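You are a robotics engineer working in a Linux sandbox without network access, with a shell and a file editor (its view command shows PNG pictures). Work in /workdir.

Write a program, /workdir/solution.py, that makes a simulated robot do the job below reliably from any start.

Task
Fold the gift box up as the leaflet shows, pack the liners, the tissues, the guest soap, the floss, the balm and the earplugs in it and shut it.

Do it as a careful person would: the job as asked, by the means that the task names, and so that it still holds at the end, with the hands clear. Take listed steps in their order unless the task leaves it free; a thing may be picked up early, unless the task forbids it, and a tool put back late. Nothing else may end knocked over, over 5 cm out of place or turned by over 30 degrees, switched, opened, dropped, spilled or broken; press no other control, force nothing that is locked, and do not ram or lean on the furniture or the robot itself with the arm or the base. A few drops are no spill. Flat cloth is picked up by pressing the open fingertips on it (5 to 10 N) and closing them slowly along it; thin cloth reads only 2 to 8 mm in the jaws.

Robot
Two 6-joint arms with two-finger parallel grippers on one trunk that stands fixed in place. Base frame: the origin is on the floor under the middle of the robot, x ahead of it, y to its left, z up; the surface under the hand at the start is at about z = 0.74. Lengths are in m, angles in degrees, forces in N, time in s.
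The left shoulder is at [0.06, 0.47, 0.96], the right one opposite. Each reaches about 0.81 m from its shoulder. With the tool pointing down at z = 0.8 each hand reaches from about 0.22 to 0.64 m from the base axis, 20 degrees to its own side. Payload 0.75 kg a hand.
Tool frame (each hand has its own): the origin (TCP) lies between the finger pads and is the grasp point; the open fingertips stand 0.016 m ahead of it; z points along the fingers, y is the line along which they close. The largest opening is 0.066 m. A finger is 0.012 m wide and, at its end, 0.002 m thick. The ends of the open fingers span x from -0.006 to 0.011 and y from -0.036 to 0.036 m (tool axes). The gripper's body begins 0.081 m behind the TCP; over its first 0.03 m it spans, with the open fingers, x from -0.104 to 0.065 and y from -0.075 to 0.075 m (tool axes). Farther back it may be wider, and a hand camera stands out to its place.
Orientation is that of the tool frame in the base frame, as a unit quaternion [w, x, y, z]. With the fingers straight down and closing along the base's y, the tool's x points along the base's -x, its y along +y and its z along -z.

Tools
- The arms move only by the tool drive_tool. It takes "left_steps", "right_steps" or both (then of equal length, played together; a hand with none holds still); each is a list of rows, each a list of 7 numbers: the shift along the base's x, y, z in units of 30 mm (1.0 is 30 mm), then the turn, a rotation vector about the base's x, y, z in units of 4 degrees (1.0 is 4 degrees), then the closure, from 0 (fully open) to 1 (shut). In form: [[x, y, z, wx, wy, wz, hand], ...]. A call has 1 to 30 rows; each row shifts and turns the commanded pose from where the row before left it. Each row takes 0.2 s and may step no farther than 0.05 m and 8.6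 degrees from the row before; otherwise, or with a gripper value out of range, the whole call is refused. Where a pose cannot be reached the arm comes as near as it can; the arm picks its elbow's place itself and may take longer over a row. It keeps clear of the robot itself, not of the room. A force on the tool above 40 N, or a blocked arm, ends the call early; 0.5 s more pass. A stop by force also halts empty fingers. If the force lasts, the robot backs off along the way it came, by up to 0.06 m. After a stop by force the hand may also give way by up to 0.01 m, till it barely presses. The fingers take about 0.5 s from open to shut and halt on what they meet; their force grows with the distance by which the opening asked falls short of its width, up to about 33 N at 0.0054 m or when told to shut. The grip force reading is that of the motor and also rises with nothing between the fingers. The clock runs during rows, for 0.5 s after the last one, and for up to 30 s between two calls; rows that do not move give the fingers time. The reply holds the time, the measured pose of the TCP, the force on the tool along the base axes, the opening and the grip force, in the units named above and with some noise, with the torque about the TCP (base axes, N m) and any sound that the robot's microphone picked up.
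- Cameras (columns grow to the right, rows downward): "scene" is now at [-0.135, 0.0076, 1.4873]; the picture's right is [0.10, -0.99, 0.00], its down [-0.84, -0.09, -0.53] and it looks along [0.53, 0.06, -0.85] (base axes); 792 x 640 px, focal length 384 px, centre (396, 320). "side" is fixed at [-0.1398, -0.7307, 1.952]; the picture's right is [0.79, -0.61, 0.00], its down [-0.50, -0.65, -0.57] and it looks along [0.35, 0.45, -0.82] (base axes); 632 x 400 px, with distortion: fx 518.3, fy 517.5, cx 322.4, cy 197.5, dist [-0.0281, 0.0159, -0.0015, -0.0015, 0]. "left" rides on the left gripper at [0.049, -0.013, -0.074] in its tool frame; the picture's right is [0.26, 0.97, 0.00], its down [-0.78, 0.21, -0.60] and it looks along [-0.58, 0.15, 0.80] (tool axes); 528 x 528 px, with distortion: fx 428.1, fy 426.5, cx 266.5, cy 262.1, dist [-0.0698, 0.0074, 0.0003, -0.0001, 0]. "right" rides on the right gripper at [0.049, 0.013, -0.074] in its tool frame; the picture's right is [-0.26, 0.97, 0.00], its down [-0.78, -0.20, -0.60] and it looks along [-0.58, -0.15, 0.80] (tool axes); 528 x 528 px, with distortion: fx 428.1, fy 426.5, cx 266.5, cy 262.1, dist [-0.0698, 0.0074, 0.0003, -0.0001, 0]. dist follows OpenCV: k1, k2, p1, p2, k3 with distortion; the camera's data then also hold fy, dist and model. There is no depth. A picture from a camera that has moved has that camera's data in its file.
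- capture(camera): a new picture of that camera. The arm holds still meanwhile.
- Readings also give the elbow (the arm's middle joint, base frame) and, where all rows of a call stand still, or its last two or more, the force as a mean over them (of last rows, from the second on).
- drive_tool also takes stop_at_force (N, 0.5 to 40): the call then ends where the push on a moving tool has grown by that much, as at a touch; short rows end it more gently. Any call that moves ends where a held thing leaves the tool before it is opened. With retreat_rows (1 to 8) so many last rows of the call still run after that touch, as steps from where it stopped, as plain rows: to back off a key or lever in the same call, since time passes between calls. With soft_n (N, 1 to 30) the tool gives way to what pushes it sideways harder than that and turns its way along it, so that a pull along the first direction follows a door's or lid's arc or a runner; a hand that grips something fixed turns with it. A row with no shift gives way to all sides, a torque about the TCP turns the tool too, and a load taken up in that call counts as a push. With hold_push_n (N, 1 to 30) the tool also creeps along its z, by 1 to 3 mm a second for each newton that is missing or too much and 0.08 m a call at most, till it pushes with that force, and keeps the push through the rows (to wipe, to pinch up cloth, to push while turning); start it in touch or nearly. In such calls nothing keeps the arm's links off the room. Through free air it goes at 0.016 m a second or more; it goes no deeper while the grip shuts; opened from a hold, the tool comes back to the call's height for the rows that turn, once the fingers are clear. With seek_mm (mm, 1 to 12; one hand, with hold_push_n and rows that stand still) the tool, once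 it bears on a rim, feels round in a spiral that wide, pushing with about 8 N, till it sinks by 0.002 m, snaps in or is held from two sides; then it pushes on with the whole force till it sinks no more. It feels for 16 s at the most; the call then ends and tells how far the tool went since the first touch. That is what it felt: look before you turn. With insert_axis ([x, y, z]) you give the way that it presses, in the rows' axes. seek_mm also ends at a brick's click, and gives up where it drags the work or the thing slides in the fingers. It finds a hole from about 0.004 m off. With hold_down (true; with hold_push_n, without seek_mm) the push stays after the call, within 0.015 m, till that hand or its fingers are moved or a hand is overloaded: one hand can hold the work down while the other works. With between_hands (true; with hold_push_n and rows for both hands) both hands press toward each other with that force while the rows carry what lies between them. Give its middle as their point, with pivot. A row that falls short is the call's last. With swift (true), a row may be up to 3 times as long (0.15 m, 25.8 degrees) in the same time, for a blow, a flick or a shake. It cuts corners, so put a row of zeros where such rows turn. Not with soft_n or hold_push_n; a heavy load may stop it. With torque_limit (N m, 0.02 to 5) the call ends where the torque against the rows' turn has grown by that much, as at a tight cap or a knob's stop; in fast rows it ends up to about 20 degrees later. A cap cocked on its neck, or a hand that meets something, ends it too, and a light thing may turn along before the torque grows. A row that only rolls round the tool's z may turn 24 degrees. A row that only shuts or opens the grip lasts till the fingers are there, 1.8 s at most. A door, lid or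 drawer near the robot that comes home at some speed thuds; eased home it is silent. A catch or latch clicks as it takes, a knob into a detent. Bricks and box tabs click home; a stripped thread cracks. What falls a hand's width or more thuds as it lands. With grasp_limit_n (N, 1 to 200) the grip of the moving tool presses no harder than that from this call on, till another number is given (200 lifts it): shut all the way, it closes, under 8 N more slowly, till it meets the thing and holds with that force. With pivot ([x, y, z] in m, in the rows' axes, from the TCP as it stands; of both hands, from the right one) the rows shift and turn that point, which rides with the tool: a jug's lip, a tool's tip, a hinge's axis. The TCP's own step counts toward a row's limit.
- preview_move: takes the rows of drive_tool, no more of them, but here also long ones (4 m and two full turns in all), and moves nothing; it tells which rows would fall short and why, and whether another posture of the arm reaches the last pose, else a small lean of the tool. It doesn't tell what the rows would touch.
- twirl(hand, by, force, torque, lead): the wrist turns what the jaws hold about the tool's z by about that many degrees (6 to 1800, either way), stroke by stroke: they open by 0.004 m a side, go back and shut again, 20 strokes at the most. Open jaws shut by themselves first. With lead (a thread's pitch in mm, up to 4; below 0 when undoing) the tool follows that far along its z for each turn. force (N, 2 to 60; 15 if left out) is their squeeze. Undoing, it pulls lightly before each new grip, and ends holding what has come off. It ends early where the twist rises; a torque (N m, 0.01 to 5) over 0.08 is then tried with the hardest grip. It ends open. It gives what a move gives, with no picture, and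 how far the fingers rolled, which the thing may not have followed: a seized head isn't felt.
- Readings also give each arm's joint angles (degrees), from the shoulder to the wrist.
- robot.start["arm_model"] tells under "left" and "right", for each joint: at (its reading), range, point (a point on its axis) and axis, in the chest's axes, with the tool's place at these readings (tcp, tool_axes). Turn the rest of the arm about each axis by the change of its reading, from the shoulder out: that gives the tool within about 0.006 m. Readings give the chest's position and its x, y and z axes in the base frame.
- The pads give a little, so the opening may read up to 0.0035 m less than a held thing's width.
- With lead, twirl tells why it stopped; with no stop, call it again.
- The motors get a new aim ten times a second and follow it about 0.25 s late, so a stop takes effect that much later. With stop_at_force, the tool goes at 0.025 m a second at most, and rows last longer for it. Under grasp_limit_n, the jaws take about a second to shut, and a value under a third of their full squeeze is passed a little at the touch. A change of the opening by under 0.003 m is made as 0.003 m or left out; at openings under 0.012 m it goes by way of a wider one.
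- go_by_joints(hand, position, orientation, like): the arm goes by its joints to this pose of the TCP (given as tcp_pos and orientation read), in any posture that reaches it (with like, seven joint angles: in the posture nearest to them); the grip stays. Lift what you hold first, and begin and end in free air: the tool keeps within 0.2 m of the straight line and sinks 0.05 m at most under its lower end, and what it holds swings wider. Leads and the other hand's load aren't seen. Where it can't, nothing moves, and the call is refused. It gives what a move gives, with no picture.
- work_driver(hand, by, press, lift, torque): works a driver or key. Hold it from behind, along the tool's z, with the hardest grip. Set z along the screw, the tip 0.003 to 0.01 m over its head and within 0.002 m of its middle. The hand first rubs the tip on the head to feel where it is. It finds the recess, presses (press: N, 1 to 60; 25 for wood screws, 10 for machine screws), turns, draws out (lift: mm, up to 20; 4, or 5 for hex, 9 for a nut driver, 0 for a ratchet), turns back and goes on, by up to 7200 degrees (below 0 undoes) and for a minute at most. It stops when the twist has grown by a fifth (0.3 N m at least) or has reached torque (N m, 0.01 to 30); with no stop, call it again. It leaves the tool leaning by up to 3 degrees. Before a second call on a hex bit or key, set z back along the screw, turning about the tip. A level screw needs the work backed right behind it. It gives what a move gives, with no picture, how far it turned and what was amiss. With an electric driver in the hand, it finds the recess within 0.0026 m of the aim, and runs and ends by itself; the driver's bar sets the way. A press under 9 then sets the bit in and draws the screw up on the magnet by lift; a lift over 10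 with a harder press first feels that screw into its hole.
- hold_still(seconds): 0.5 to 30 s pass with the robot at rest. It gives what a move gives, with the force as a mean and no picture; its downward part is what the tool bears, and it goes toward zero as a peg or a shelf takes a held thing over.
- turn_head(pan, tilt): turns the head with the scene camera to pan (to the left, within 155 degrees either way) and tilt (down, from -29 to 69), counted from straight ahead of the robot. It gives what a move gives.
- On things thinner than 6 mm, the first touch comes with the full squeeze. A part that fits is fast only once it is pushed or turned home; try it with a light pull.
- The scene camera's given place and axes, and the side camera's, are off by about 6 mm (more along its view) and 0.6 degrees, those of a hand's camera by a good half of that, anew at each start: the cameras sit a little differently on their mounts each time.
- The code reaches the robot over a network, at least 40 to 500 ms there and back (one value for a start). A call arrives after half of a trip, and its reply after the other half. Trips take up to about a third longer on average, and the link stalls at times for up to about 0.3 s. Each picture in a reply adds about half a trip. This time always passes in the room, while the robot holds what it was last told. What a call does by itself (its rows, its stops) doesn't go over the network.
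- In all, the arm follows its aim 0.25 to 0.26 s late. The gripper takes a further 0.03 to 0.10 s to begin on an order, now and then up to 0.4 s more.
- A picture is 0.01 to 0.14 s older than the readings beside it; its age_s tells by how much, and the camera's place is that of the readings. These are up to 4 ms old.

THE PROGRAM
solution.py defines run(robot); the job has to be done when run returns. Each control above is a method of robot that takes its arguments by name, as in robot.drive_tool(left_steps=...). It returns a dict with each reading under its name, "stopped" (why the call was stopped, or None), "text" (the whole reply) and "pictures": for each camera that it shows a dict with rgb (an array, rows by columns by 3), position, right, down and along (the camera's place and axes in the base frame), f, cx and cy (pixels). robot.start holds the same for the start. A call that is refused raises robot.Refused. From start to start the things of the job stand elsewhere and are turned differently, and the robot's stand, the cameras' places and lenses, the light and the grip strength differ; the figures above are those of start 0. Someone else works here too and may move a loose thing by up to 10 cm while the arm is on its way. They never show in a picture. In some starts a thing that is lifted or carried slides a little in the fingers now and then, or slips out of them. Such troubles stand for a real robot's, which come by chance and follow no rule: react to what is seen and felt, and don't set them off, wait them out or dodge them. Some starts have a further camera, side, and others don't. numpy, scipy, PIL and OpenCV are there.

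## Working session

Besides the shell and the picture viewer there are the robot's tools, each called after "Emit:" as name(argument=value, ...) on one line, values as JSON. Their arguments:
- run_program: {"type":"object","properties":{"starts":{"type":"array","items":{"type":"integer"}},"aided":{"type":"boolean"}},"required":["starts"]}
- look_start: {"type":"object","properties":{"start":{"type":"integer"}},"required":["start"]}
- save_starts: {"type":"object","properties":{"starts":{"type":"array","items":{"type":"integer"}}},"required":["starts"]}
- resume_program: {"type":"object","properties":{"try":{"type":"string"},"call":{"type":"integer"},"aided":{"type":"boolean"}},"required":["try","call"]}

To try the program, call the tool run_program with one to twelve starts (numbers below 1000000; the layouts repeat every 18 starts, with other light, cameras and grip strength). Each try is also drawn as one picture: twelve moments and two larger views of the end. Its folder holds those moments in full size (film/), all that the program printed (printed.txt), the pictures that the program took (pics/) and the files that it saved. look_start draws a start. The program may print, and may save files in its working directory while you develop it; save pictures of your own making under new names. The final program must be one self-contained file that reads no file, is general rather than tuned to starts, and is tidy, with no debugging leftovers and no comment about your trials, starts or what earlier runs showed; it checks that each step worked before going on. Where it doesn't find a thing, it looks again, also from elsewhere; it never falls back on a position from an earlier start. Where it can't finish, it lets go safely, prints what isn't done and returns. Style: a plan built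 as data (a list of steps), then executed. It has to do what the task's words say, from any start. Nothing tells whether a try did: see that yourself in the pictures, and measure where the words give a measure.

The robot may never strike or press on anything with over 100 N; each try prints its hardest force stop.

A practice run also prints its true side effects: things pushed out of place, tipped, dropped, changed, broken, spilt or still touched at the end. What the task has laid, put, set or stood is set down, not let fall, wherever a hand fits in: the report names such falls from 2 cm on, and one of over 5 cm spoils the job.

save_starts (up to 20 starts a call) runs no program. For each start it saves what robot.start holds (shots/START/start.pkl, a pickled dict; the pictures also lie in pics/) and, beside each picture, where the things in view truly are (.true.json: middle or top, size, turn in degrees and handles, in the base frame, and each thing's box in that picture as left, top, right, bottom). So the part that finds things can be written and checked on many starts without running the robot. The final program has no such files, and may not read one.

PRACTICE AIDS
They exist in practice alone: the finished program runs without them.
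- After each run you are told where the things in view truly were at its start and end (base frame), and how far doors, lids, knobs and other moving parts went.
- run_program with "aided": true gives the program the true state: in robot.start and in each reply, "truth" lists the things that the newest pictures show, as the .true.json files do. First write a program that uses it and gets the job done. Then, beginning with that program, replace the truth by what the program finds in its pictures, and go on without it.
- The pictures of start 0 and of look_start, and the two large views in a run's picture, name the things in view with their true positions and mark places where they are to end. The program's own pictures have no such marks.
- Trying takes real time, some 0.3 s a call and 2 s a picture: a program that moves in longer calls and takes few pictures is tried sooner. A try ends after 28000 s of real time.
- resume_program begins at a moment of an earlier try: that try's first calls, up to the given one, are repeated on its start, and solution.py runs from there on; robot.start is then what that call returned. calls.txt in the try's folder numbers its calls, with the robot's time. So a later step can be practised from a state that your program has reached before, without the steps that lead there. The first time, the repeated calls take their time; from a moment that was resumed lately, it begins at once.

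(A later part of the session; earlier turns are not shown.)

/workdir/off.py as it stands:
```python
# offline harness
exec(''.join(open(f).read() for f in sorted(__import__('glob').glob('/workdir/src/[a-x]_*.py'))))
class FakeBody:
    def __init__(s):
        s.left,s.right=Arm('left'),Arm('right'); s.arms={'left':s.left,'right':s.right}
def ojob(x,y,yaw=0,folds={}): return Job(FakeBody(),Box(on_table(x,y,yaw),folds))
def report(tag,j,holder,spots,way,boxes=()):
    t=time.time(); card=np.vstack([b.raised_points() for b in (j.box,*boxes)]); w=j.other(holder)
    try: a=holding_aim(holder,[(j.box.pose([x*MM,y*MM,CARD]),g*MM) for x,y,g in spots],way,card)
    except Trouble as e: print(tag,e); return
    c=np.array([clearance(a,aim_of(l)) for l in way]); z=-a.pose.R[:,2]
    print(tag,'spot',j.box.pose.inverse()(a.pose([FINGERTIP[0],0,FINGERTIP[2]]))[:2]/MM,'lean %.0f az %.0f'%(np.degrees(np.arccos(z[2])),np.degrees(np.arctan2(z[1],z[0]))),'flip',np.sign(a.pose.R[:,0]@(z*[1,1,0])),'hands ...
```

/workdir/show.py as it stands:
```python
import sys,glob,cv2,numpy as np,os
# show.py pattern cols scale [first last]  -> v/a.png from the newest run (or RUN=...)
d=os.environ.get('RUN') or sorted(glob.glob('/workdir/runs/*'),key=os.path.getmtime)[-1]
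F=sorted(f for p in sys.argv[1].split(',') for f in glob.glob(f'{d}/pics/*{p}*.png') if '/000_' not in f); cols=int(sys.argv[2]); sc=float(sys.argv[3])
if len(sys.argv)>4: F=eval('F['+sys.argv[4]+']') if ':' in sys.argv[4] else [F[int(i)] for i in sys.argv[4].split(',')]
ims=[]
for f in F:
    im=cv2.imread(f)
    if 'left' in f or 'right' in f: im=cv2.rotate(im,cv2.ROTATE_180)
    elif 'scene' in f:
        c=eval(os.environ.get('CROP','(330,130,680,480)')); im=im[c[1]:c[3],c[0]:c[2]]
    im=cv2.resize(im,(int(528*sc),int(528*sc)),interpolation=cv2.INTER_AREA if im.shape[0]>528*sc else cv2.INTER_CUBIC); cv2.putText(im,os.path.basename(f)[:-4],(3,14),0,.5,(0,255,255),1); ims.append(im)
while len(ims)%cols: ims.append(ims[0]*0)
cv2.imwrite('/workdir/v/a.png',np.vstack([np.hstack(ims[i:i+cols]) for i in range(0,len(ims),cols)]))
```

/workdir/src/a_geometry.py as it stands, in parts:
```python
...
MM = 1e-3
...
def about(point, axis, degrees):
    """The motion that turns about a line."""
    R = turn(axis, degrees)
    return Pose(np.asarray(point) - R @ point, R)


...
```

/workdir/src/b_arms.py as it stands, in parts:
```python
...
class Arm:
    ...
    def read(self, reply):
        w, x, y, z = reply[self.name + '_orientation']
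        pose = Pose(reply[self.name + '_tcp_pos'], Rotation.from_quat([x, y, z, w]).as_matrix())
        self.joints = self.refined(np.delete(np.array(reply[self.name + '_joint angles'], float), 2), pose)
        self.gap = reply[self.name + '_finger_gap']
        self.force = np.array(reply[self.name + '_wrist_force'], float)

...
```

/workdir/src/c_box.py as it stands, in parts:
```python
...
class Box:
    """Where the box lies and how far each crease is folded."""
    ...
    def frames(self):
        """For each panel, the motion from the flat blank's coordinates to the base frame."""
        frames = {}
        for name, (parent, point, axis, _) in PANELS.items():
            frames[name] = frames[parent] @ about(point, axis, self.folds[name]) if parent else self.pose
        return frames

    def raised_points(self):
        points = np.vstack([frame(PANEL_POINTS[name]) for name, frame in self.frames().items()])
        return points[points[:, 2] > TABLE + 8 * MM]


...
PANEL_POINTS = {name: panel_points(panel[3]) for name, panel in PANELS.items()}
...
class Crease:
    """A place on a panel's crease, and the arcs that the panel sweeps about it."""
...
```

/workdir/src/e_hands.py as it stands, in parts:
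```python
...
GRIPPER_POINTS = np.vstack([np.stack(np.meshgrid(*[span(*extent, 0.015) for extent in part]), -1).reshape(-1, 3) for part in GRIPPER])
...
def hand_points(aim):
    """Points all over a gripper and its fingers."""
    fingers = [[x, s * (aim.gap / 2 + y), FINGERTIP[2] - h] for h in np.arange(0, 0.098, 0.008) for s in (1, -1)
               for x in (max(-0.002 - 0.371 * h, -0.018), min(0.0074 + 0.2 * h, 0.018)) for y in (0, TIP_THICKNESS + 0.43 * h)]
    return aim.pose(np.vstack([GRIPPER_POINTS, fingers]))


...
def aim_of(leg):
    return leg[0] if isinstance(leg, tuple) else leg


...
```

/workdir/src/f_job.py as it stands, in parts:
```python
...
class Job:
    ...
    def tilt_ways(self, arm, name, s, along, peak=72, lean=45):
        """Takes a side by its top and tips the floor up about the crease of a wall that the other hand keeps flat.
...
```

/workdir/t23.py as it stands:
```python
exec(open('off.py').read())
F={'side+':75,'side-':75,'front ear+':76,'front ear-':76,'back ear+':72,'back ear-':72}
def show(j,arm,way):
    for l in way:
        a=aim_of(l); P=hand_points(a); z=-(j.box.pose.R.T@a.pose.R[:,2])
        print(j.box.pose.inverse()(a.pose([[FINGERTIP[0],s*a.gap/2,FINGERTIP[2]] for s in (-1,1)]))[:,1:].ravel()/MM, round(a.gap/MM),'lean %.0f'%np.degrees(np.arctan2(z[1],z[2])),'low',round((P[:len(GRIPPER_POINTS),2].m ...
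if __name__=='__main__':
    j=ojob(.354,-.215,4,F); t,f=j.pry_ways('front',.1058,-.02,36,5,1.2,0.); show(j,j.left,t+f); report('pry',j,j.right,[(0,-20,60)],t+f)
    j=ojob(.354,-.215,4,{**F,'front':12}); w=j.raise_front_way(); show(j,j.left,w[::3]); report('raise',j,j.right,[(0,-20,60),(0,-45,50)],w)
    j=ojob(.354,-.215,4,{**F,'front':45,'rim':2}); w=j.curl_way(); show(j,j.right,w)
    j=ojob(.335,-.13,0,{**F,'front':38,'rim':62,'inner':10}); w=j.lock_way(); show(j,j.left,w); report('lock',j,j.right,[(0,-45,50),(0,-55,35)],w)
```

Emit:
resume_program(try="059_start16", call=346, aided=true)

```text
start 16: the program ran to its end; ended at 963 s after 12 calls; force stops 0; side effects: none; picture: runs/060_start16/film.png
truly, at the start (base frame, m): gift box middle [0.339, -0.138, 0.741], turned -178.0 degrees; liners middle [0.446, 0.136, 0.757], turned -178.0 degrees; gift box inside top [0.339, -0.139, 0.743], turned -178.0 degrees; tissues middle [0.365, 0.212, 0.757], turned -174.0 degrees; guest soap middle [0.444, 0.214, 0.754], turned 178.0 degrees; floss middle [0.29, 0.132, 0.752], turned 87.0 degrees; balm middle [0.368, 0.134, 0.753], turned 102.0 degrees; earplugs middle [0.288, 0.21, 0.756], turned -176.0 degrees; gift box front wall middle [0.336, -0.036, 0.741], turned to -0.0 degrees (shut 90.0, open 0.0); gift box wall top middle [0.336, -0.008, 0.741], turned to -0.0 degrees (shut 90.0, open 0.0); gift box inner wall middle [0.335, 0.02, 0.741], turned to -0.0 degrees (shut 90.0, open 0.0); gift box left front ear middle [0.463, -0.032, 0.741], turned to -0.0 degrees (shut 90.0, open 0.0); goods tray middle [0.367, 0.173, 0.746], turned 92.0 degrees; gift box right front ear middle [0.21, -0.039, 0.741], turned to -0.0 degrees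 (shut 90.0, open 0.0); gift box left side middle [0.466, -0.134, 0.741], turned to 0.0 degrees (shut 90.0, open 0.0); gift box right side middle [0.213, -0.141, 0.741], turned to 0.0 degrees (shut 90.0, open 0.0)
truly, at the end (base frame, m): gift box middle [0.38, -0.129, 0.741], turned -179.0 degrees; liners middle [0.446, 0.136, 0.757], turned -178.0 degrees; gift box inside top [0.38, -0.131, 0.743], turned -179.0 degrees; tissues middle [0.365, 0.212, 0.757], turned -174.0 degrees; guest soap middle [0.444, 0.214, 0.754], turned 178.0 degrees; floss middle [0.29, 0.132, 0.752], turned 87.0 degrees; balm middle [0.368, 0.134, 0.753], turned 102.0 degrees; earplugs middle [0.288, 0.21, 0.756], turned -176.0 degrees; gift box right side middle [0.278, -0.132, 0.767], turned to 88.9 degrees (shut 90.0, open 0.0); gift box lid flap middle [0.387, -0.413, 0.786], turned to 1.2 degrees (shut 90.0, open 0.0); gift box right back ear middle [0.306, -0.215, 0.767], turned to 66.8 degrees (shut 90.0, open 0.0); gift box wall top middle [0.378, -0.056, 0.792], turned to 80.9 degrees (shut 90.0, open 0.0); gift box inner wall middle [0.378, -0.059, 0.768], turned to 98.1 degrees (shut 90.0, open 0.0); gift box front wall middle [0.378, -0.052, 0.767], turned to 89.5 degrees (shut 90.0, open 0.0); gift box lid middle [0.385, -0.325, 0.761], turned to 15.5 degrees (shut 90.0, open 0.0); gift box back wall middle [0.383, -0.231, 0.741], turned to -0.0 degrees (shut 90.0, open 0.0)
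truly, parts that move: gift box front wall turns from 90 (shut) to 0 (open) degrees: -0 at the start, -0 to 89.5 on the way, 89.5 at the end; gift box wall top turns from 90 (shut) to 0 (open) degrees: -0 at the start, -0 to 80.9 on the way, 80.9 at the end; gift box inner wall turns from 90 (shut) to 0 (open) degrees: -0 at the start, -0 to 98.2 on the way, 98.1 at the end; gift box left front ear turns from 90 (shut) to 0 (open) degrees: -0 at the start, -0 to -0 on the way, -0 at the end; gift box right front ear turns from 90 (shut) to 0 (open) degrees: -0 at the start, -0 to -0 on the way, -0 at the end; gift box left side turns from 90 (shut) to 0 (open) degrees: 0 at the start, 0 to 89.1 on the way, 89 at the end; gift box right side turns from 90 (shut) to 0 (open) degrees: 0 at the start, 0 to 89.3 on the way, 88.9 at the end; gift box lid flap turns from 90 (shut) to 0 (open) degrees: 0.2 at the start, 0.2 to 1.2 on the way, 1.2 at the end
```

```bash
cd /workdir; ./lg; CROP='(360,60,700,400)' python3 show.py scene 4 0.6 1:
```

```text
begin call 348 box [ 377.8 -129. ] 1.2 tilt 0 {'rim': 80.9, 'front': 89.5, 'side+': 89.0, 'side-': 89.2, 'back ear+': 75.2, 'back ear-': 66.4}
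   tipped t 947 L [-2.8  2.8 -0.7] [  5.8 -11.5  -8. ] 2 R [3.  1.9 1.3] [-4.6  1.6  3.2] 60 []
      call 350 box [ 379.3 -120.6] 0.9 tilt 13 {'side-': 89.3, 'flap': 1.0, 'back ear-': 66.4, 'inner': 98.2, 'rim': 80.9, 'front': 89.5, 'back': -1.2}
   under t 949 L [-2.5  2.9 -0.2] [  5.3 -11.3  -7.5] 2 R [2.5 1.5 1.7] [ 8.6 -3.6 -5.6] 60 []
      call 352 box [ 379.3 -120.2] 1.0 tilt 13 {'side-': 89.3, 'flap': 1.0, 'back ear-': 66.4, 'inner': 98.1, 'rim': 80.9, 'front': 89.5, 'back': -1.2}
   up t 956 L [-2.9  1.  -1.5] [ 2.5 -2.5 10.3] 2 R [ 2.7  0.4 -1.2] [-8.6 -9.7 -3.7] 60 []
      call 354 box [ 380.  -128.8] 1.5 tilt 0 {'side-': 88.9, 'back ear-': 66.8, 'rim': 80.9, 'front': 89.5, 'back ear+': 75.2, 'side+': 89.0, 'lid': 15.5}
   down t 960 L [-2.8  0.9 -1.5] [ 1.8 -1.4 10.6] 2 R [ 0.8  2.1 -0.6] [-8.8  3.1  1.9] 60 []
      call 356 box [ 380. -129.] 1.5 tilt 0 {'side-': 88.9, 'back ear-': 66.8, 'flap': 1.2, 'rim': 80.9, 'front': 89.5, 'lid': 15.5, 'back ear+': 75.2}
end call 358 box [ 380. -129.] 1.5 tilt 0 {'side-': 88.9, 'flap': 1.2, 'back ear-': 66.8, 'rim': 80.9, 'front': 89.5, 'lid': 15.5}
saved lid at call 358
```

View /workdir/v/a.png

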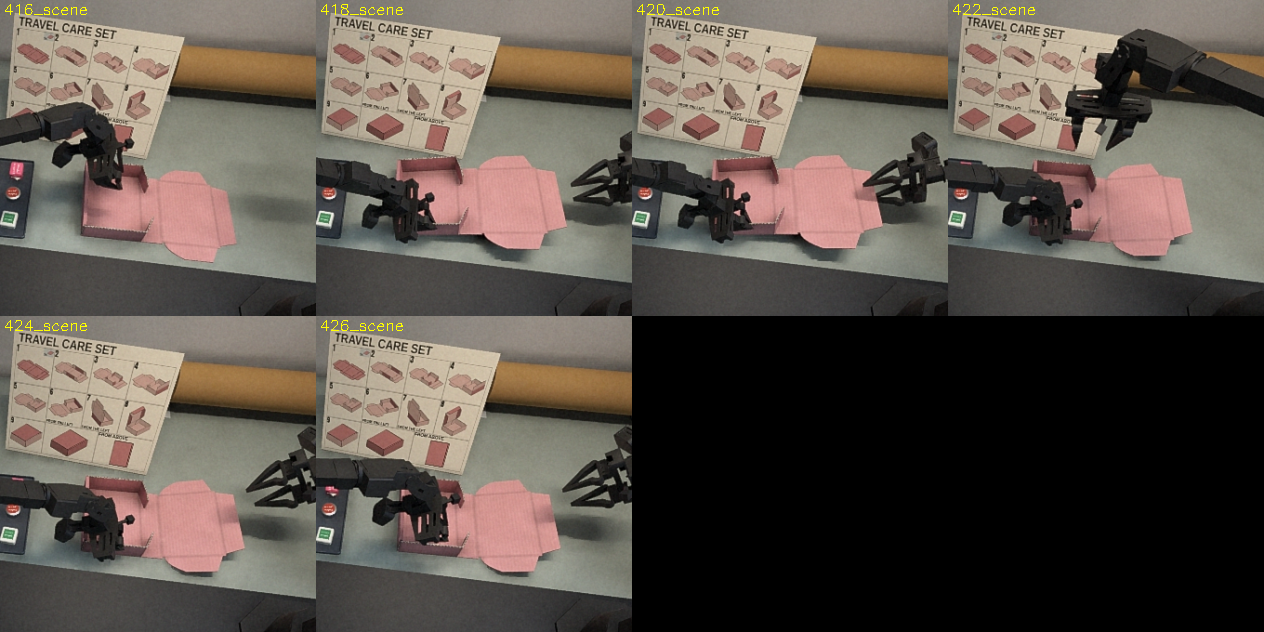

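```bash
cd /workdir; cat > t26.py <<'E'
exec(open('t23.py').read().split("if __name__")[0])
F={'side+':89,'side-':89,'front ear+':90,'front ear-':90,'back ear+':75,'back ear-':66,'front':90,'rim':81,'inner':98}
for x,y in ((.38,-.13),(.35,-.13),(.35,-.16)):
  j=ojob(x,y,0,F)
  for al,peak,lean in ((-.01,45,55),(.0,45,50)):
    a,b=j.tilt_ways(j.left,'back',-1,al,peak,lean)
    c=Crease(j.box,'back'); boxes=[Box(about(c.origin,c.axis,-t)@j.box.pose,{**F,'back':t,'back ear+':88,'back ear-':88}) for t in (20,peak)]
    print(x,y,al); show(j,j.left,a[1:17:5]); report('tilt',j,j.right,[(0,-100,40),(0,-105,30)],a,boxes)
    print('card',cKDTree(j.box.raised_points()).query(hand_points(aim_of(a[1]))[:len(GRIPPER_POINTS)])[0].min()/MM, cKDTree(j.box.frames()['rim'](PANEL_POINTS['rim'])).query(hand_points(aim_of(a[1])))[0].min()/MM)
E
python3 t26.py
```

```text
0.38 -0.13 -0.01
[-10.   29.9 -10.   29.9] 40 lean 55 low -1 deck 23 True [ 63.2  50.8  84.  106.4  22.7  56.2]
[-10.   29.9 -10.   29.9] 0 lean 55 low -1 deck 23 True [ 63.2  50.8  84.  106.4  22.7  56.2]
[-28.2  55.4 -28.2  55.4] 0 lean 30 low 86 deck 40 True [ 67.2  54.9  55.   16.5  43.1 147.9]
[-49.6  68.6 -49.6  68.6] 0 lean 10 low 145 deck 71 False [ 70.3  73.3  11.4   3.4  85.8 160.4]
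tilt spot [   0. -100.] lean 24 az -93 flip -1.0 hands/deck [39 23] card 13 unreach [13, 14, 15, 16, 17, 18, 19, 20, 21, 22, 23] 27 0.2s
card 14.120387268632399 6.742882993181682
0.38 -0.13 0.0
[ 0.  29.7  0.  29.7] 40 lean 50 low 11 deck 23 True [63.3 49.  84.2 89.9 20.2 72.2]
[ 0.  29.7  0.  29.7] 0 lean 50 low 11 deck 23 True [63.3 49.  84.2 89.9 20.2 72.2]
[-19.1  59.4 -19.1  59.4] 0 lean 25 low 103 deck 49 True [ 67.5  55.6  51.1  12.1  50.6 151.7]
[-42.3  75.5 -42.3  75.5] 0 lean 5 low 153 deck 80 False [ 70.7  72.5  11.4   1.7  91.3 160.8]
tilt spot [   0. -100.] lean 24 az -93 flip -1.0 hands/deck [40 23] card 13 unreach [13, 14, 15, 16, 17, 18, 19, 20, 21, 22, 23, 24] 27 0.2s
card 24.67625636769699 7.578755919080337
0.35 -0.13 -0.01
[-10.   29.9 -10.   29.9] 40 lean 55 low -1 deck 0 True [ 66.5  49.1  87.9 115.9  21.4  48.5]
[-10.   29.9 -10.   29.9] 0 lean 55 low -1 deck 0 True [ 66.5  49.1  87.9 115.9  21.4  48.5]
[-28.2  55.4 -28.2  55.4] 0 lean 30 low 86 deck 33 True [ 70.1  52.3  60.3  15.4  39.9 150.7]
[-49.6  68.6 -49.6  68.6] 0 lean 10 low 145 deck 49 False [ 72.9  73.2  11.4   2.9  85.8 162.9]
tilt spot [   0. -100.] lean 24 az -90 flip -1.0 hands/deck [42  0] card 13 unreach [14, 15, 16, 17, 18, 19, 20, 21, 22, 23] 27 0.2s
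card 14.120387268632399 6.742882993181682
0.35 -0.13 0.0
[ 0.  29.7  0.  29.7] 40 lean 50 low 11 deck 0 True [66.6 47.2 88.1 99.  18.  65.1]
[ 0.  29.7  0.  29.7] 0 lean 50 low 11 deck 0 True [66.6 47.2 88.1 99.  18.  65.1]
[-19.1  59.4 -19.1  59.4] 0 lean 25 low 103 deck 41 True [ 70.3  52.8  56.7  11.2  47.3 154.5]
[-42.3  75.5 -42.3  75.5] 0 lean 5 low 153 deck 53 False [ 73.2  72.4  11.4   1.4  91.3 163.3]
tilt spot [   0. -100.] lean 24 az -90 flip -1.0 hands/deck [42  0] card 13 unreach [13, 14, 15, 16, 17, 18, 19, 20, 21, 22, 23] 27 0.2s
card 24.67625636769699 7.578755919080337
0.35 -0.16 -0.01
[-10.   29.9 -10.   29.9] 40 lean 55 low -1 deck 0 True [ 67.9  53.   79.1 105.1  18.7  61. ]
[-10.   29.9 -10.   29.9] 0 lean 55 low -1 deck 0 True [ 67.9  53.   79.1 105.1  18.7  61. ]
[-28.2  55.4 -28.2  55.4] 0 lean 30 low 86 deck 33 True [ 71.1  59.8  45.2  12.8  47.  154.7]
[-49.6  68.6 -49.6  68.6] 0 lean 10 low 145 deck 49 False [ 73.6  73.4  11.4   2.8  85.5 163.7]
tilt spot [   0. -100.] lean 24 az -94 flip -1.0 hands/deck [39  0] card 13 unreach [13, 14, 15, 16, 17, 18, 19, 20, 21, 22, 23, 24] 27 0.2s
card 14.120387268632392 6.742882993181682
0.35 -0.16 0.0
[ 0.  29.7  0.  29.7] 40 lean 50 low 11 deck 0 True [67.9 51.2 79.3 84.5 16.8 81.1]
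[ 0.  29.7  0.  29.7] 0 lean 50 low 11 deck 0 True [67.9 51.2 79.3 84.5 16.8 81.1]
[-19.1  59.4 -19.1  59.4] 0 lean 25 low 103 deck 41 True [ 71.3  61.3  39.8   9.5  55.4 157.6]
[-42.3  75.5 -42.3  75.5] 0 lean 5 low 153 deck 53 False [ 73.9  72.7  11.4   1.4  91.  164. ]
tilt spot [   0. -100.] lean 24 az -94 flip -1.0 hands/deck [39  0] card 13 unreach [12, 13, 14, 15, 16, 17, 18, 19, 20, 21, 22, 23, 24] 27 0.2s
card 24.676256367696983 7.578755919080337
```

```bash
cd /workdir; ls; wc -l src/*; cat mk.sh; cat src/a_geometry.py
```

```text
allv.pkl
cal_003_start13.pkl
cal_003_start16.pkl
cal_003_start6.pkl
dev.py
exp.py
kin.py
lg
lib0.py
mk.sh
off.py
pics
runs
sheet.py
shots
show.py
solution.py
src
start0
t1.py
t10.py
t11.py
t12.py
t13.py
t14.py
t15.py
t16.py
t2.py
t20.py
t21.py
t22.py
t23.py
t24.py
t25.py
t26.py
t3.py
t4.py
t5.py
t6.py
t7.py
t8.py
t9.py
v
  107 src/a_geometry.py
  251 src/b_arms.py
  128 src/c_box.py
  195 src/d_sight.py
   76 src/e_hands.py
  273 src/f_job.py
  147 src/x_dev.py
 1177 total
#!/bin/bash
cd /workdir; cat src/[a-w]_*.py src/x_dev.py $1 > solution.py; python3 -c "import solution"
import itertools
import re

import cv2
import numpy as np
from scipy.ndimage import gaussian_filter, map_coordinates
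from scipy.optimize import least_squares
from scipy.spatial import cKDTree
from scipy.spatial.transform import Rotation

# ---------------------------------------------------------------- geometry

MM = 1e-3
TABLE = 0.74
UP = np.array([0.0, 0.0, 1.0])
DOWN = np.diag([-1.0, 1.0, -1.0])


class Trouble(Exception):
    """A step did not work and could not be put right."""


def unit(v):
    v = np.asarray(v, float)
    return v / (np.linalg.norm(v, axis=-1, keepdims=True) + 1e-12)


def turn(axis, degrees):
    """Rotation matrix about a unit axis."""
    x, y, z = axis
    c, s = np.cos(np.radians(degrees)), np.sin(np.radians(degrees))
    k = 1 - c
    return np.array([[c + x * x * k, x * y * k - z * s, x * z * k + y * s],
                     [x * y * k + z * s, c + y * y * k, y * z * k - x * s],
                     [x * z * k - y * s, y * z * k + x * s, c + z * z * k]])


def rot_x(degrees):
    return turn((1, 0, 0), degrees)


def rot_y(degrees):
    return turn((0, 1, 0), degrees)


def rot_z(degrees):
    return turn((0, 0, 1), degrees)


def from_vector(degrees):
    size = float(np.linalg.norm(degrees))
    return turn(np.asarray(degrees) / size, size) if size > 1e-12 else np.eye(3)


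def to_vector(matrix):
    return Rotation.from_matrix(matrix).as_rotvec(degrees=True)


def wrap(degrees, period=360.0):
    return (degrees + period / 2) % period - period / 2


def span(first, last, step):
    return np.linspace(first, last, int(np.ceil(abs(last - first) / step)) + 1)


class Pose:
    """A frame: its origin p and its axes, the columns of R."""

    def __init__(self, p=(0, 0, 0), R=None):
        self.p = np.array(p, float)
        self.R = np.eye(3) if R is None else np.array(R, float)

    def __matmul__(self, other):
        return Pose(self.p + self.R @ other.p, self.R @ other.R)

    def __call__(self, points):
        return np.asarray(points, float) @ self.R.T + self.p

    def inverse(self):
        return Pose(-self.R.T @ self.p, self.R.T)

    def shifted(self, by):
        return Pose(self.p + by, self.R)

    def toward(self, other, share):
        swing = to_vector(other.R @ self.R.T)
        return Pose(self.p + share * (other.p - self.p), from_vector(share * swing) @ self.R)

    def gap(self, other):
        """Distance and angle to another frame."""
        return np.linalg.norm(other.p - self.p), np.linalg.norm(to_vector(other.R @ self.R.T))


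def about(point, axis, degrees):
    """The motion that turns about a line."""
    R = turn(axis, degrees)
    return Pose(np.asarray(point) - R @ point, R)


def on_table(x, y, yaw):
    return Pose((x, y, TABLE), rot_z(yaw))


def yaw_of(pose):
    return np.degrees(np.arctan2(pose.R[1, 0], pose.R[0, 0]))
```

```bash
cd /workdir; cat src/b_arms.py; cat src/c_box.py
```

```text
# -------------------------------------------------------------------- arms

UPPER_ARM = np.array([0.0596, 0.0, 0.3])
FOREARM, WRIST_TO_TCP = 0.3, 0.1998
JOINT_RANGE = np.array([[-175, 175], [-104, 70], [2, 178], [-175, 175], [-105, 126], [-175, 175]])
SAG = np.array([0.0, 0.21, 0.09, 1.1, 0.9, 0.0])           # degrees per N m of gravity load
FRICTION = np.array([0.19, 0.38, 0.42, 0.22, 0.28, 0.2])   # dead band in degrees, unloaded
FRICTION_PER_LOAD = np.array([0.0, 0.12, 0.0, 0.0, 0.0, 0.0])
FLEX = np.array([0.0, 0.0, 0.0, 0.25, 0.3, 0.0])           # unread bending, degrees per N m
YIELD = np.array([0.37, 0.22, 0.12, 0.65, 0.5, 1.0])       # degrees per N m that the hand exerts
OPENING = 0.066
FINGERTIP = np.array([2.6, 33.1, 16.5]) * MM               # middle of an open finger's end


class Aim:
    """What a hand is to do: its pose, the gap of its fingers, and the force with which it pushes."""

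    def __init__(self, pose, gap, push=(0, 0, 0)):
        self.pose, self.gap, self.push = pose, gap, np.array(push, float)

    def toward(self, other, share):
        return Aim(self.pose.toward(other.pose, share), other.gap, self.push + share * (other.push - self.push))

    def shifted(self, by):
        return Aim(self.pose.shifted(by), self.gap, self.push)

    def pushing(self, push):
        return Aim(self.pose, self.gap, push)

    def opened(self, gap):
        return Aim(self.pose, gap, self.push)

    def rows_to(self, other, step, swing):
        distance, angle = self.pose.gap(other.pose)
        return max(1, int(np.ceil(max(distance / step, angle / swing, np.linalg.norm(other.push - self.push) / 4) - 1e-6)))


class Arm:
    """One arm's kinematics, the errors of its readings, and what it was last told."""

    def __init__(self, name):
        self.name = name
        self.side = s = 1 if name == 'left' else -1
        self.shoulder = np.array([0.06, 0.47 * s, 0.96])
        axes = [[0.2558 * s, 0.9667, 0], [-0.7755, 0.2052 * s, -0.597], [-0.5771, 0.1526 * s, 0.8023]]
        self.drawn_mount = Pose((0.0485, -0.0129 * s, -0.0741), Rotation.from_matrix(np.transpose(axes)).as_matrix())
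        self.errors = np.zeros(17)      # joint offsets; camera turn and shift; base shift and tilt (degrees, mm)
        self.joints = np.zeros(6)       # as last read
        self.told = Pose()              # the commanded pose, in the robot's own terms
        self.sure = False               # whether that pose is known exactly
        self.aim = Aim(Pose(), OPENING)
        self.meant = np.zeros(6)        # joint angles that the last command was to bring about
        self.drift = np.zeros(6)        # the way each joint last moved
        self.gap = OPENING
        self.force = np.zeros(3)

    def chain(self, q):
        """Points on the joints' axes, the axes, and the tool's pose."""
        s = self.side
        R = rot_z(-s * q[0])
        axes = [np.array([0, 0, -s]), R[:, 1], R[:, 1]]
        R = R @ rot_y(q[1])
        elbow = self.shoulder + R @ UPPER_ARM
        R = R @ rot_y(q[2])
        wrist = elbow + FOREARM * R[:, 2]
        axes.append(-s * R[:, 2])
        R = R @ rot_z(-s * q[3])
        axes.append(R[:, 1])
        R = R @ rot_y(q[4]) @ rot_z(-s * q[5])
        axes.append(-s * R[:, 2])
        points = np.array([self.shoulder, self.shoulder, elbow, wrist, wrist, wrist])
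        return points, np.array(axes), Pose(wrist + WRIST_TO_TCP * R[:, 2], R)

    def forward(self, q):
        return self.chain(q)[2]

    def inverse(self, pose):
        """Elbow-up joint angles for a pose; a pose out of reach gives the stretched arm."""
        s = self.side
        w = pose.p - WRIST_TO_TCP * pose.R[:, 2] - self.shoulder
        a, b = np.linalg.norm(UPPER_ARM), FOREARM
        d = min(np.linalg.norm(w), a + b - 1e-6)
        heading = np.degrees(np.arctan2(w[1], w[0]))
        upper = np.arctan2(np.hypot(w[0], w[1]), w[2]) - np.arccos((a * a + d * d - b * b) / (2 * a * d))
        fore = np.degrees(upper + np.pi - np.arccos((a * a + b * b - d * d) / (2 * a * b)))
        lift = np.degrees(upper - np.arctan2(UPPER_ARM[0], UPPER_ARM[2]))
        M = (rot_z(heading) @ rot_y(fore)).T @ pose.R
        roll = np.degrees(np.arctan2(M[1, 2], M[0, 2]))
        bend = np.degrees(np.arccos(np.clip(M[2, 2], -1, 1)))
        spin = np.degrees(np.arctan2(M[2, 1], -M[2, 0]))
        return np.array([-s * heading, lift, fore - lift, -s * roll, bend, -s * spin])

    def slack(self, pose):
        """How much farther the arm could stretch at this pose."""
        wrist = pose.p - WRIST_TO_TCP * pose.R[:, 2]
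        return np.linalg.norm(UPPER_ARM) + FOREARM - np.linalg.norm(wrist - self.shoulder)

    def loads(self, q):
        """Gravity's torque on each joint."""
        points, axes, tool = self.chain(q)
        shoulder, elbow, wrist = points[1], points[2], points[3]
        places = np.array([0.3 * shoulder + 0.7 * elbow, 0.65 * elbow + 0.35 * wrist, 0.15 * elbow + 0.85 * wrist,
                           wrist + 0.05 * tool.R[:, 2], wrist + 0.115 * tool.R[:, 2]])
        weights = 9.81 * np.array([0.79, 0.32, 0.41, 0.115, 0.55])
        torques = np.zeros(6)
        for j in range(1, 6):
            lever = weights[j - 1:] @ (places[j - 1:] - points[j])
            torques[j] = axes[j][1] * lever[0] - axes[j][0] * lever[1]
        return torques

    def true_pose(self, q, errors=None):
        errors = self.errors if errors is None else errors
        return self.base(errors) @ self.forward(q + errors[:6] + FLEX * self.loads(q))

    def base(self, errors):
        return Pose(self.shoulder + errors[12:15] * MM, from_vector([*errors[15:], 0])) @ Pose(-self.shoulder)

    def mount(self, errors=None):
        errors = self.errors if errors is None else errors
        return Pose(self.drawn_mount.p + errors[9:12] * MM, from_vector(errors[6:9]) @ self.drawn_mount.R)

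    def joints_for(self, pose):
        """The readings at which the tool truly has this pose."""
        q = self.inverse(self.base(self.errors).inverse() @ pose)
        return q - self.errors[:6] - FLEX * self.loads(q)

    def reaches(self, pose, margin=2.0):
        q = self.joints_for(pose)
        inside = np.all(q > JOINT_RANGE[:, 0] + margin) and np.all(q < JOINT_RANGE[:, 1] - margin)
        return bool(inside and self.slack(pose) > 0.004 and q[2] > 20 and q[4] > 5)

    def follows(self, aims):
        """Whether the arm can go through these aims without turning its wrist over."""
        rolls = [self.joints_for(aim.pose)[5] for aim in aims]
        return all(self.reaches(aim.pose) for aim in aims) and np.abs(np.diff(rolls)).max(initial=0) < 90

    @property
    def pose(self):
        return self.true_pose(self.joints)

    def command_for(self, aim):
        """The command that brings an aim about against sag, friction and the arm's give."""
        q = self.joints_for(aim.pose)
        moves = np.abs(q - self.meant) > 0.03
        self.drift = np.where(moves, np.sign(q - self.meant), self.drift)
        self.meant = np.where(moves, q, self.meant)
        load = self.loads(q)
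        points, axes, tool = self.chain(q)
        effort = np.cross(axes, tool(FINGERTIP * [1, 0, 1]) - points) @ aim.push
        return self.forward(q + self.drift * (FRICTION + FRICTION_PER_LOAD * np.abs(load)) - SAG * load + YIELD * effort)

    def way_to(self, aim, height):
        """A way through free air to a place over an aim, with the TCP no lower than a height."""
        start, end = [Aim(Pose([*a.pose.p[:2], max(a.pose.p[2], height)], a.pose.R), a.gap) for a in (self.aim, aim)]
        first, last = self.joints_for(start.pose), self.joints_for(end.pose)
        shares = np.linspace(0, 1, int(start.pose.gap(end.pose)[1] > 60) * 3 + 2)[1:-1]
        between = [Aim(Pose(start.toward(end, share).pose.p, self.true_pose(first + share * (last - first)).R), end.gap) for share in shares]
        return [start] * int(start.pose.p[2] > self.aim.pose.p[2] + MM) + between + [end]

    def read(self, reply):
        w, x, y, z = reply[self.name + '_orientation']
        pose = Pose(reply[self.name + '_tcp_pos'], Rotation.from_quat([x, y, z, w]).as_matrix())
        self.joints = self.refined(np.delete(np.array(reply[self.name + '_joint angles'], float), 2), pose)
        self.gap = reply[self.name + '_finger_gap']
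        self.force = np.array(reply[self.name + '_wrist_force'], float)

    def refined(self, q, pose):
        """Joint angles near q that give the tool's reading, which has more digits than theirs."""
        for _ in range(2):
            points, axes, tool = self.chain(q)
            jacobian = np.vstack([np.cross(axes, tool.p - points).T * np.pi / 180 / MM, axes.T * 2])
            miss = np.r_[(pose.p - tool.p) / MM, to_vector(pose.R @ tool.R.T) * 2]
            q = q + np.linalg.solve(jacobian.T @ jacobian + 0.01 * np.eye(6), jacobian.T @ miss)
        return q


class Body:
    """Moves both arms through true poses."""

    def __init__(self, robot):
        self.robot = robot
        self.arms = {name: Arm(name) for name in ('left', 'right')}
        self.left, self.right = self.arms['left'], self.arms['right']
        self.reply, self.stops = None, []
        self.take(robot.start)

    def take(self, reply):
        self.reply = reply
        for arm in self.arms.values():
            arm.read(reply)
        return reply

    def send_to(self, arm, pose):
        """A move by the joints, after which the commanded pose is known exactly."""
        x, y, z, w = Rotation.from_matrix(pose.R).as_quat()
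        self.take(self.robot.go_by_joints(hand=arm.name, position=[float(v) for v in pose.p],
                                          orientation=[float(v) for v in (w, x, y, z)]))
        arm.told, arm.sure = pose, True
        self.start_afresh(arm)

    @staticmethod
    def start_afresh(arm):
        arm.aim, arm.meant, arm.drift = Aim(arm.pose, arm.aim.gap), arm.joints.copy(), np.zeros(6)

    def move(self, ways, step=0.03, swing=6.5, **options):
        """Takes the hands through their aims side by side. An aim may be given as (aim, step) for its own pace."""
        stages, last = [], {arm: arm.aim for arm in ways}
        for i in range(max(len(way) for way in ways.values())):
            legs = {}
            for arm, way in ways.items():
                aim = way[i] if i < len(way) else last[arm]
                legs[arm] = (last[arm], *(aim if isinstance(aim, tuple) else (aim, step)))
            count = max(start.rows_to(end, pace, swing) for start, end, pace in legs.values())
            stages += [{arm: start.toward(end, k / count) for arm, (start, end, _) in legs.items()} for k in range(1, count + 1)]
            last = stages[-1]
        for _ in range(4):
            stages = self.play(stages, options)
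            if not stages:
                return
        raise Trouble('the card keeps slipping from the fingers')

    def play(self, stages, options):
        """Drives through the stages. Gives those that are left where the fingers merely lost touch with something."""
        rows, owners = {arm: [] for arm in stages[0]}, []
        for i, stage in enumerate(stages):
            owners += [i] * self.add_rows(rows, stage)
        for begin in range(0, len(owners), 30):
            reply = self.take(self.robot.drive_tool(**{arm.name + '_steps': rows[arm][begin:begin + 30] for arm in rows}, **options))
            why = reply['stopped'] or next((line for line in reply['text'].splitlines() if 'out of reach' in line), None)
            if why:
                self.stops.append(why)
                for arm in rows:
                    arm.told, arm.sure = arm.forward(arm.joints), False
                row = re.search(r'row (\d+)', why)
                if not row or 'left the tool' not in why:
                    raise Trouble('an arm was stopped: ' + why)
                return stages[owners[min(begin + int(row.group(1)) - 1, len(owners) - 1)]:]
        return []

    @staticmethod
    def add_rows(rows, aims):
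        commands = {arm: arm.command_for(aim) for arm, aim in aims.items()}
        count = max(int(max(np.divide(arm.told.gap(command), (0.048, 8.4)))) + 1 for arm, command in commands.items())
        for arm, command in commands.items():
            shift = (command.p - arm.told.p) / 0.03 / count
            swing = to_vector(command.R @ arm.told.R.T) / 4 / count
            closure = np.clip(1 - aims[arm].gap / OPENING, 0, 1)
            rows[arm] += [[float(v) for v in (*shift, *swing, closure)]] * count
            arm.told, arm.aim = command, aims[arm]
        return count

# ----------------------------------------------------------------- the box
# Box frame: origin on the table under the floor's middle, y toward the front wall, z up.
# Side +1 is the one at +x. Outlines are those of the flat blank, in mm.

CARD = 3 * MM
HALF_WIDTH, HALF_DEPTH, HEIGHT = 101.5 * MM, 76.5 * MM, 51 * MM


def mirrored(half):
    return half + [(-x, y) for x, y in half[::-1]]


def make_panels():
    """Each panel's parent, a point on its crease, the crease's axis, and its outline."""
    panels = {
        'floor': (None, (0, 0), (1, 0), mirrored([(101.5, -76.5), (101.5, 76.5)])),
        'front': ('floor', (0, 76.5), (1, 0), mirrored([(103, 76.5), (103, 126.8)])),
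        'rim': ('front', (0, 126.8), (1, 0), mirrored([(99, 126.8), (99, 133.3)])),
        'inner': ('rim', (0, 133.3), (1, 0), mirrored([(99, 133.3), (96.1, 182.3), (73.5, 182.3), (72, 185.3),
                                                       (40, 185.3), (38.5, 182.3)])),
        'back': ('floor', (0, -76.5), (-1, 0), mirrored([(102.5, -127), (102.5, -76.5)])),
        'lid': ('back', (0, -127), (-1, 0), mirrored([(98, -270.5), (98, -127)])),
        'flap': ('lid', (0, -270.5), (-1, 0), mirrored([(80.8, -312.3), (93, -270.5)])),
    }
    for s, sign in ((1, '+'), (-1, '-')):
        def half(outline):
            return [(s * x, y) for x, y in outline][::s]
        panels['side' + sign] = ('floor', (s * 101.5, 0), (0, -s), half([(101.5, -73.5), (152, -73.5), (152, 73.5), (101.5, 73.5)]))
        panels['front ear' + sign] = ('side' + sign, (0, 73.5), (1, 0),
                                      half([(105, 73.5), (150.1, 73.5), (150.1, 113.7), (140, 133.8), (105, 133.8)]))
        panels['back ear' + sign] = ('side' + sign, (0, -73.5), (-1, 0),
                                     half([(105, -131), (140, -131), (150.1, -111), (150.1, -73.5), (105, -73.5)]))
        panels['wing' + sign] = ('lid', (s * 98, 0), (0, -s), half([(98, -263), (139.5, -247.2), (139.5, -180), (131.5, -162.5),
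                                                                    (122, -147), (112, -137.3), (98, -131.5)]))
    return {name: (parent, np.array([*point, 0]) * MM + UP * CARD / 2, np.array([*axis, 0.0]),
                   np.c_[np.array(outline) * MM, np.full(len(outline), CARD / 2)])
            for name, (parent, point, axis, outline) in panels.items()}


PANELS = make_panels()
SLOTS = [np.array([(37.7, 68.3), (37.7, 72.8), (74.4, 72.8), (74.4, 68.3)])[::s] * [s * MM, MM] for s in (1, -1)]


class Box:
    """Where the box lies and how far each crease is folded."""

    def __init__(self, pose, folds=None):
        self.pose = pose
        self.folds = {name: 0.0 for name in PANELS}
        self.folds.update(folds or {})

    def changed(self, folds):
        return Box(self.pose, {**self.folds, **folds})

    def frames(self):
        """For each panel, the motion from the flat blank's coordinates to the base frame."""
        frames = {}
        for name, (parent, point, axis, _) in PANELS.items():
            frames[name] = frames[parent] @ about(point, axis, self.folds[name]) if parent else self.pose
        return frames

    def raised_points(self):
        points = np.vstack([frame(PANEL_POINTS[name]) for name, frame in self.frames().items()])
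        return points[points[:, 2] > TABLE + 8 * MM]


def panel_points(outline, pitch=8 * MM):
    """Points all over a panel."""
    low, high = outline.min(0), outline.max(0)
    grid = np.stack(np.meshgrid(span(low[0], high[0], pitch), span(low[1], high[1], pitch), low[2]), -1).reshape(-1, 3)
    contour = (outline[:, :2] / MM).astype(np.float32)
    return grid[[cv2.pointPolygonTest(contour, tuple(point[:2] / MM), True) > -1 for point in grid]]


PANEL_POINTS = {name: panel_points(panel[3]) for name, panel in PANELS.items()}


def flat_mask(resolution, margin=0.04):
    """The flat blank as a picture from above, and the box coordinates of its first pixel."""
    corner = np.array([-0.152, -0.313]) - margin
    size = np.ceil((np.array([0.304, 0.499]) + 2 * margin) / resolution).astype(int)
    mask = np.zeros(size[::-1], np.uint8)
    for _, _, _, outline in PANELS.values():
        cv2.fillPoly(mask, [np.round((outline[:, :2] - corner) / resolution * 16).astype(np.int32)], 1, shift=4)
    return mask, corner


def flat_edges():
    """Points along the flat blank's cut edges, with their outward normals."""
    mask, corner = flat_mask(0.5 * MM)
    points, normals = [], []
    for outline in [panel[3][:, :2] for panel in PANELS.values()] + SLOTS:
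        for a, b in zip(outline, np.roll(outline, -1, 0)):
            length = np.linalg.norm(b - a)
            normal = unit([b[1] - a[1], a[0] - b[0]])
            for along in np.arange(3 * MM, length - 2.9 * MM, 5 * MM):
                point = a + unit(b - a) * along
                column, row = np.round((point + 5 * MM * normal - corner) / (0.5 * MM)).astype(int)
                if not mask[row, column] or any(outline is slot for slot in SLOTS):
                    points.append([*point, CARD])
                    normals.append([*normal, 0])
    return np.array(points), np.array(normals)


FLAT_EDGES = flat_edges()



class Crease:
    """A place on a panel's crease, and the arcs that the panel sweeps about it."""

    def __init__(self, box, name, along=0.0):
        parent, point, axis, _ = PANELS[name]
        frame = box.frames()[parent]
        self.origin = frame(point + np.abs(axis) * along)
        self.axis, self.inward = frame.R @ axis, frame.R[:, 2]
        self.out = np.cross(self.inward, self.axis)

    def radial(self, angle):
        return turn(self.axis, angle) @ self.out

    def tangent(self, angle):
        return turn(self.axis, angle) @ self.inward

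    def outside(self, angle, radius):
        """A point on the panel's outer face."""
        return self.origin + radius * self.radial(angle) - CARD / 2 * self.tangent(angle)
```

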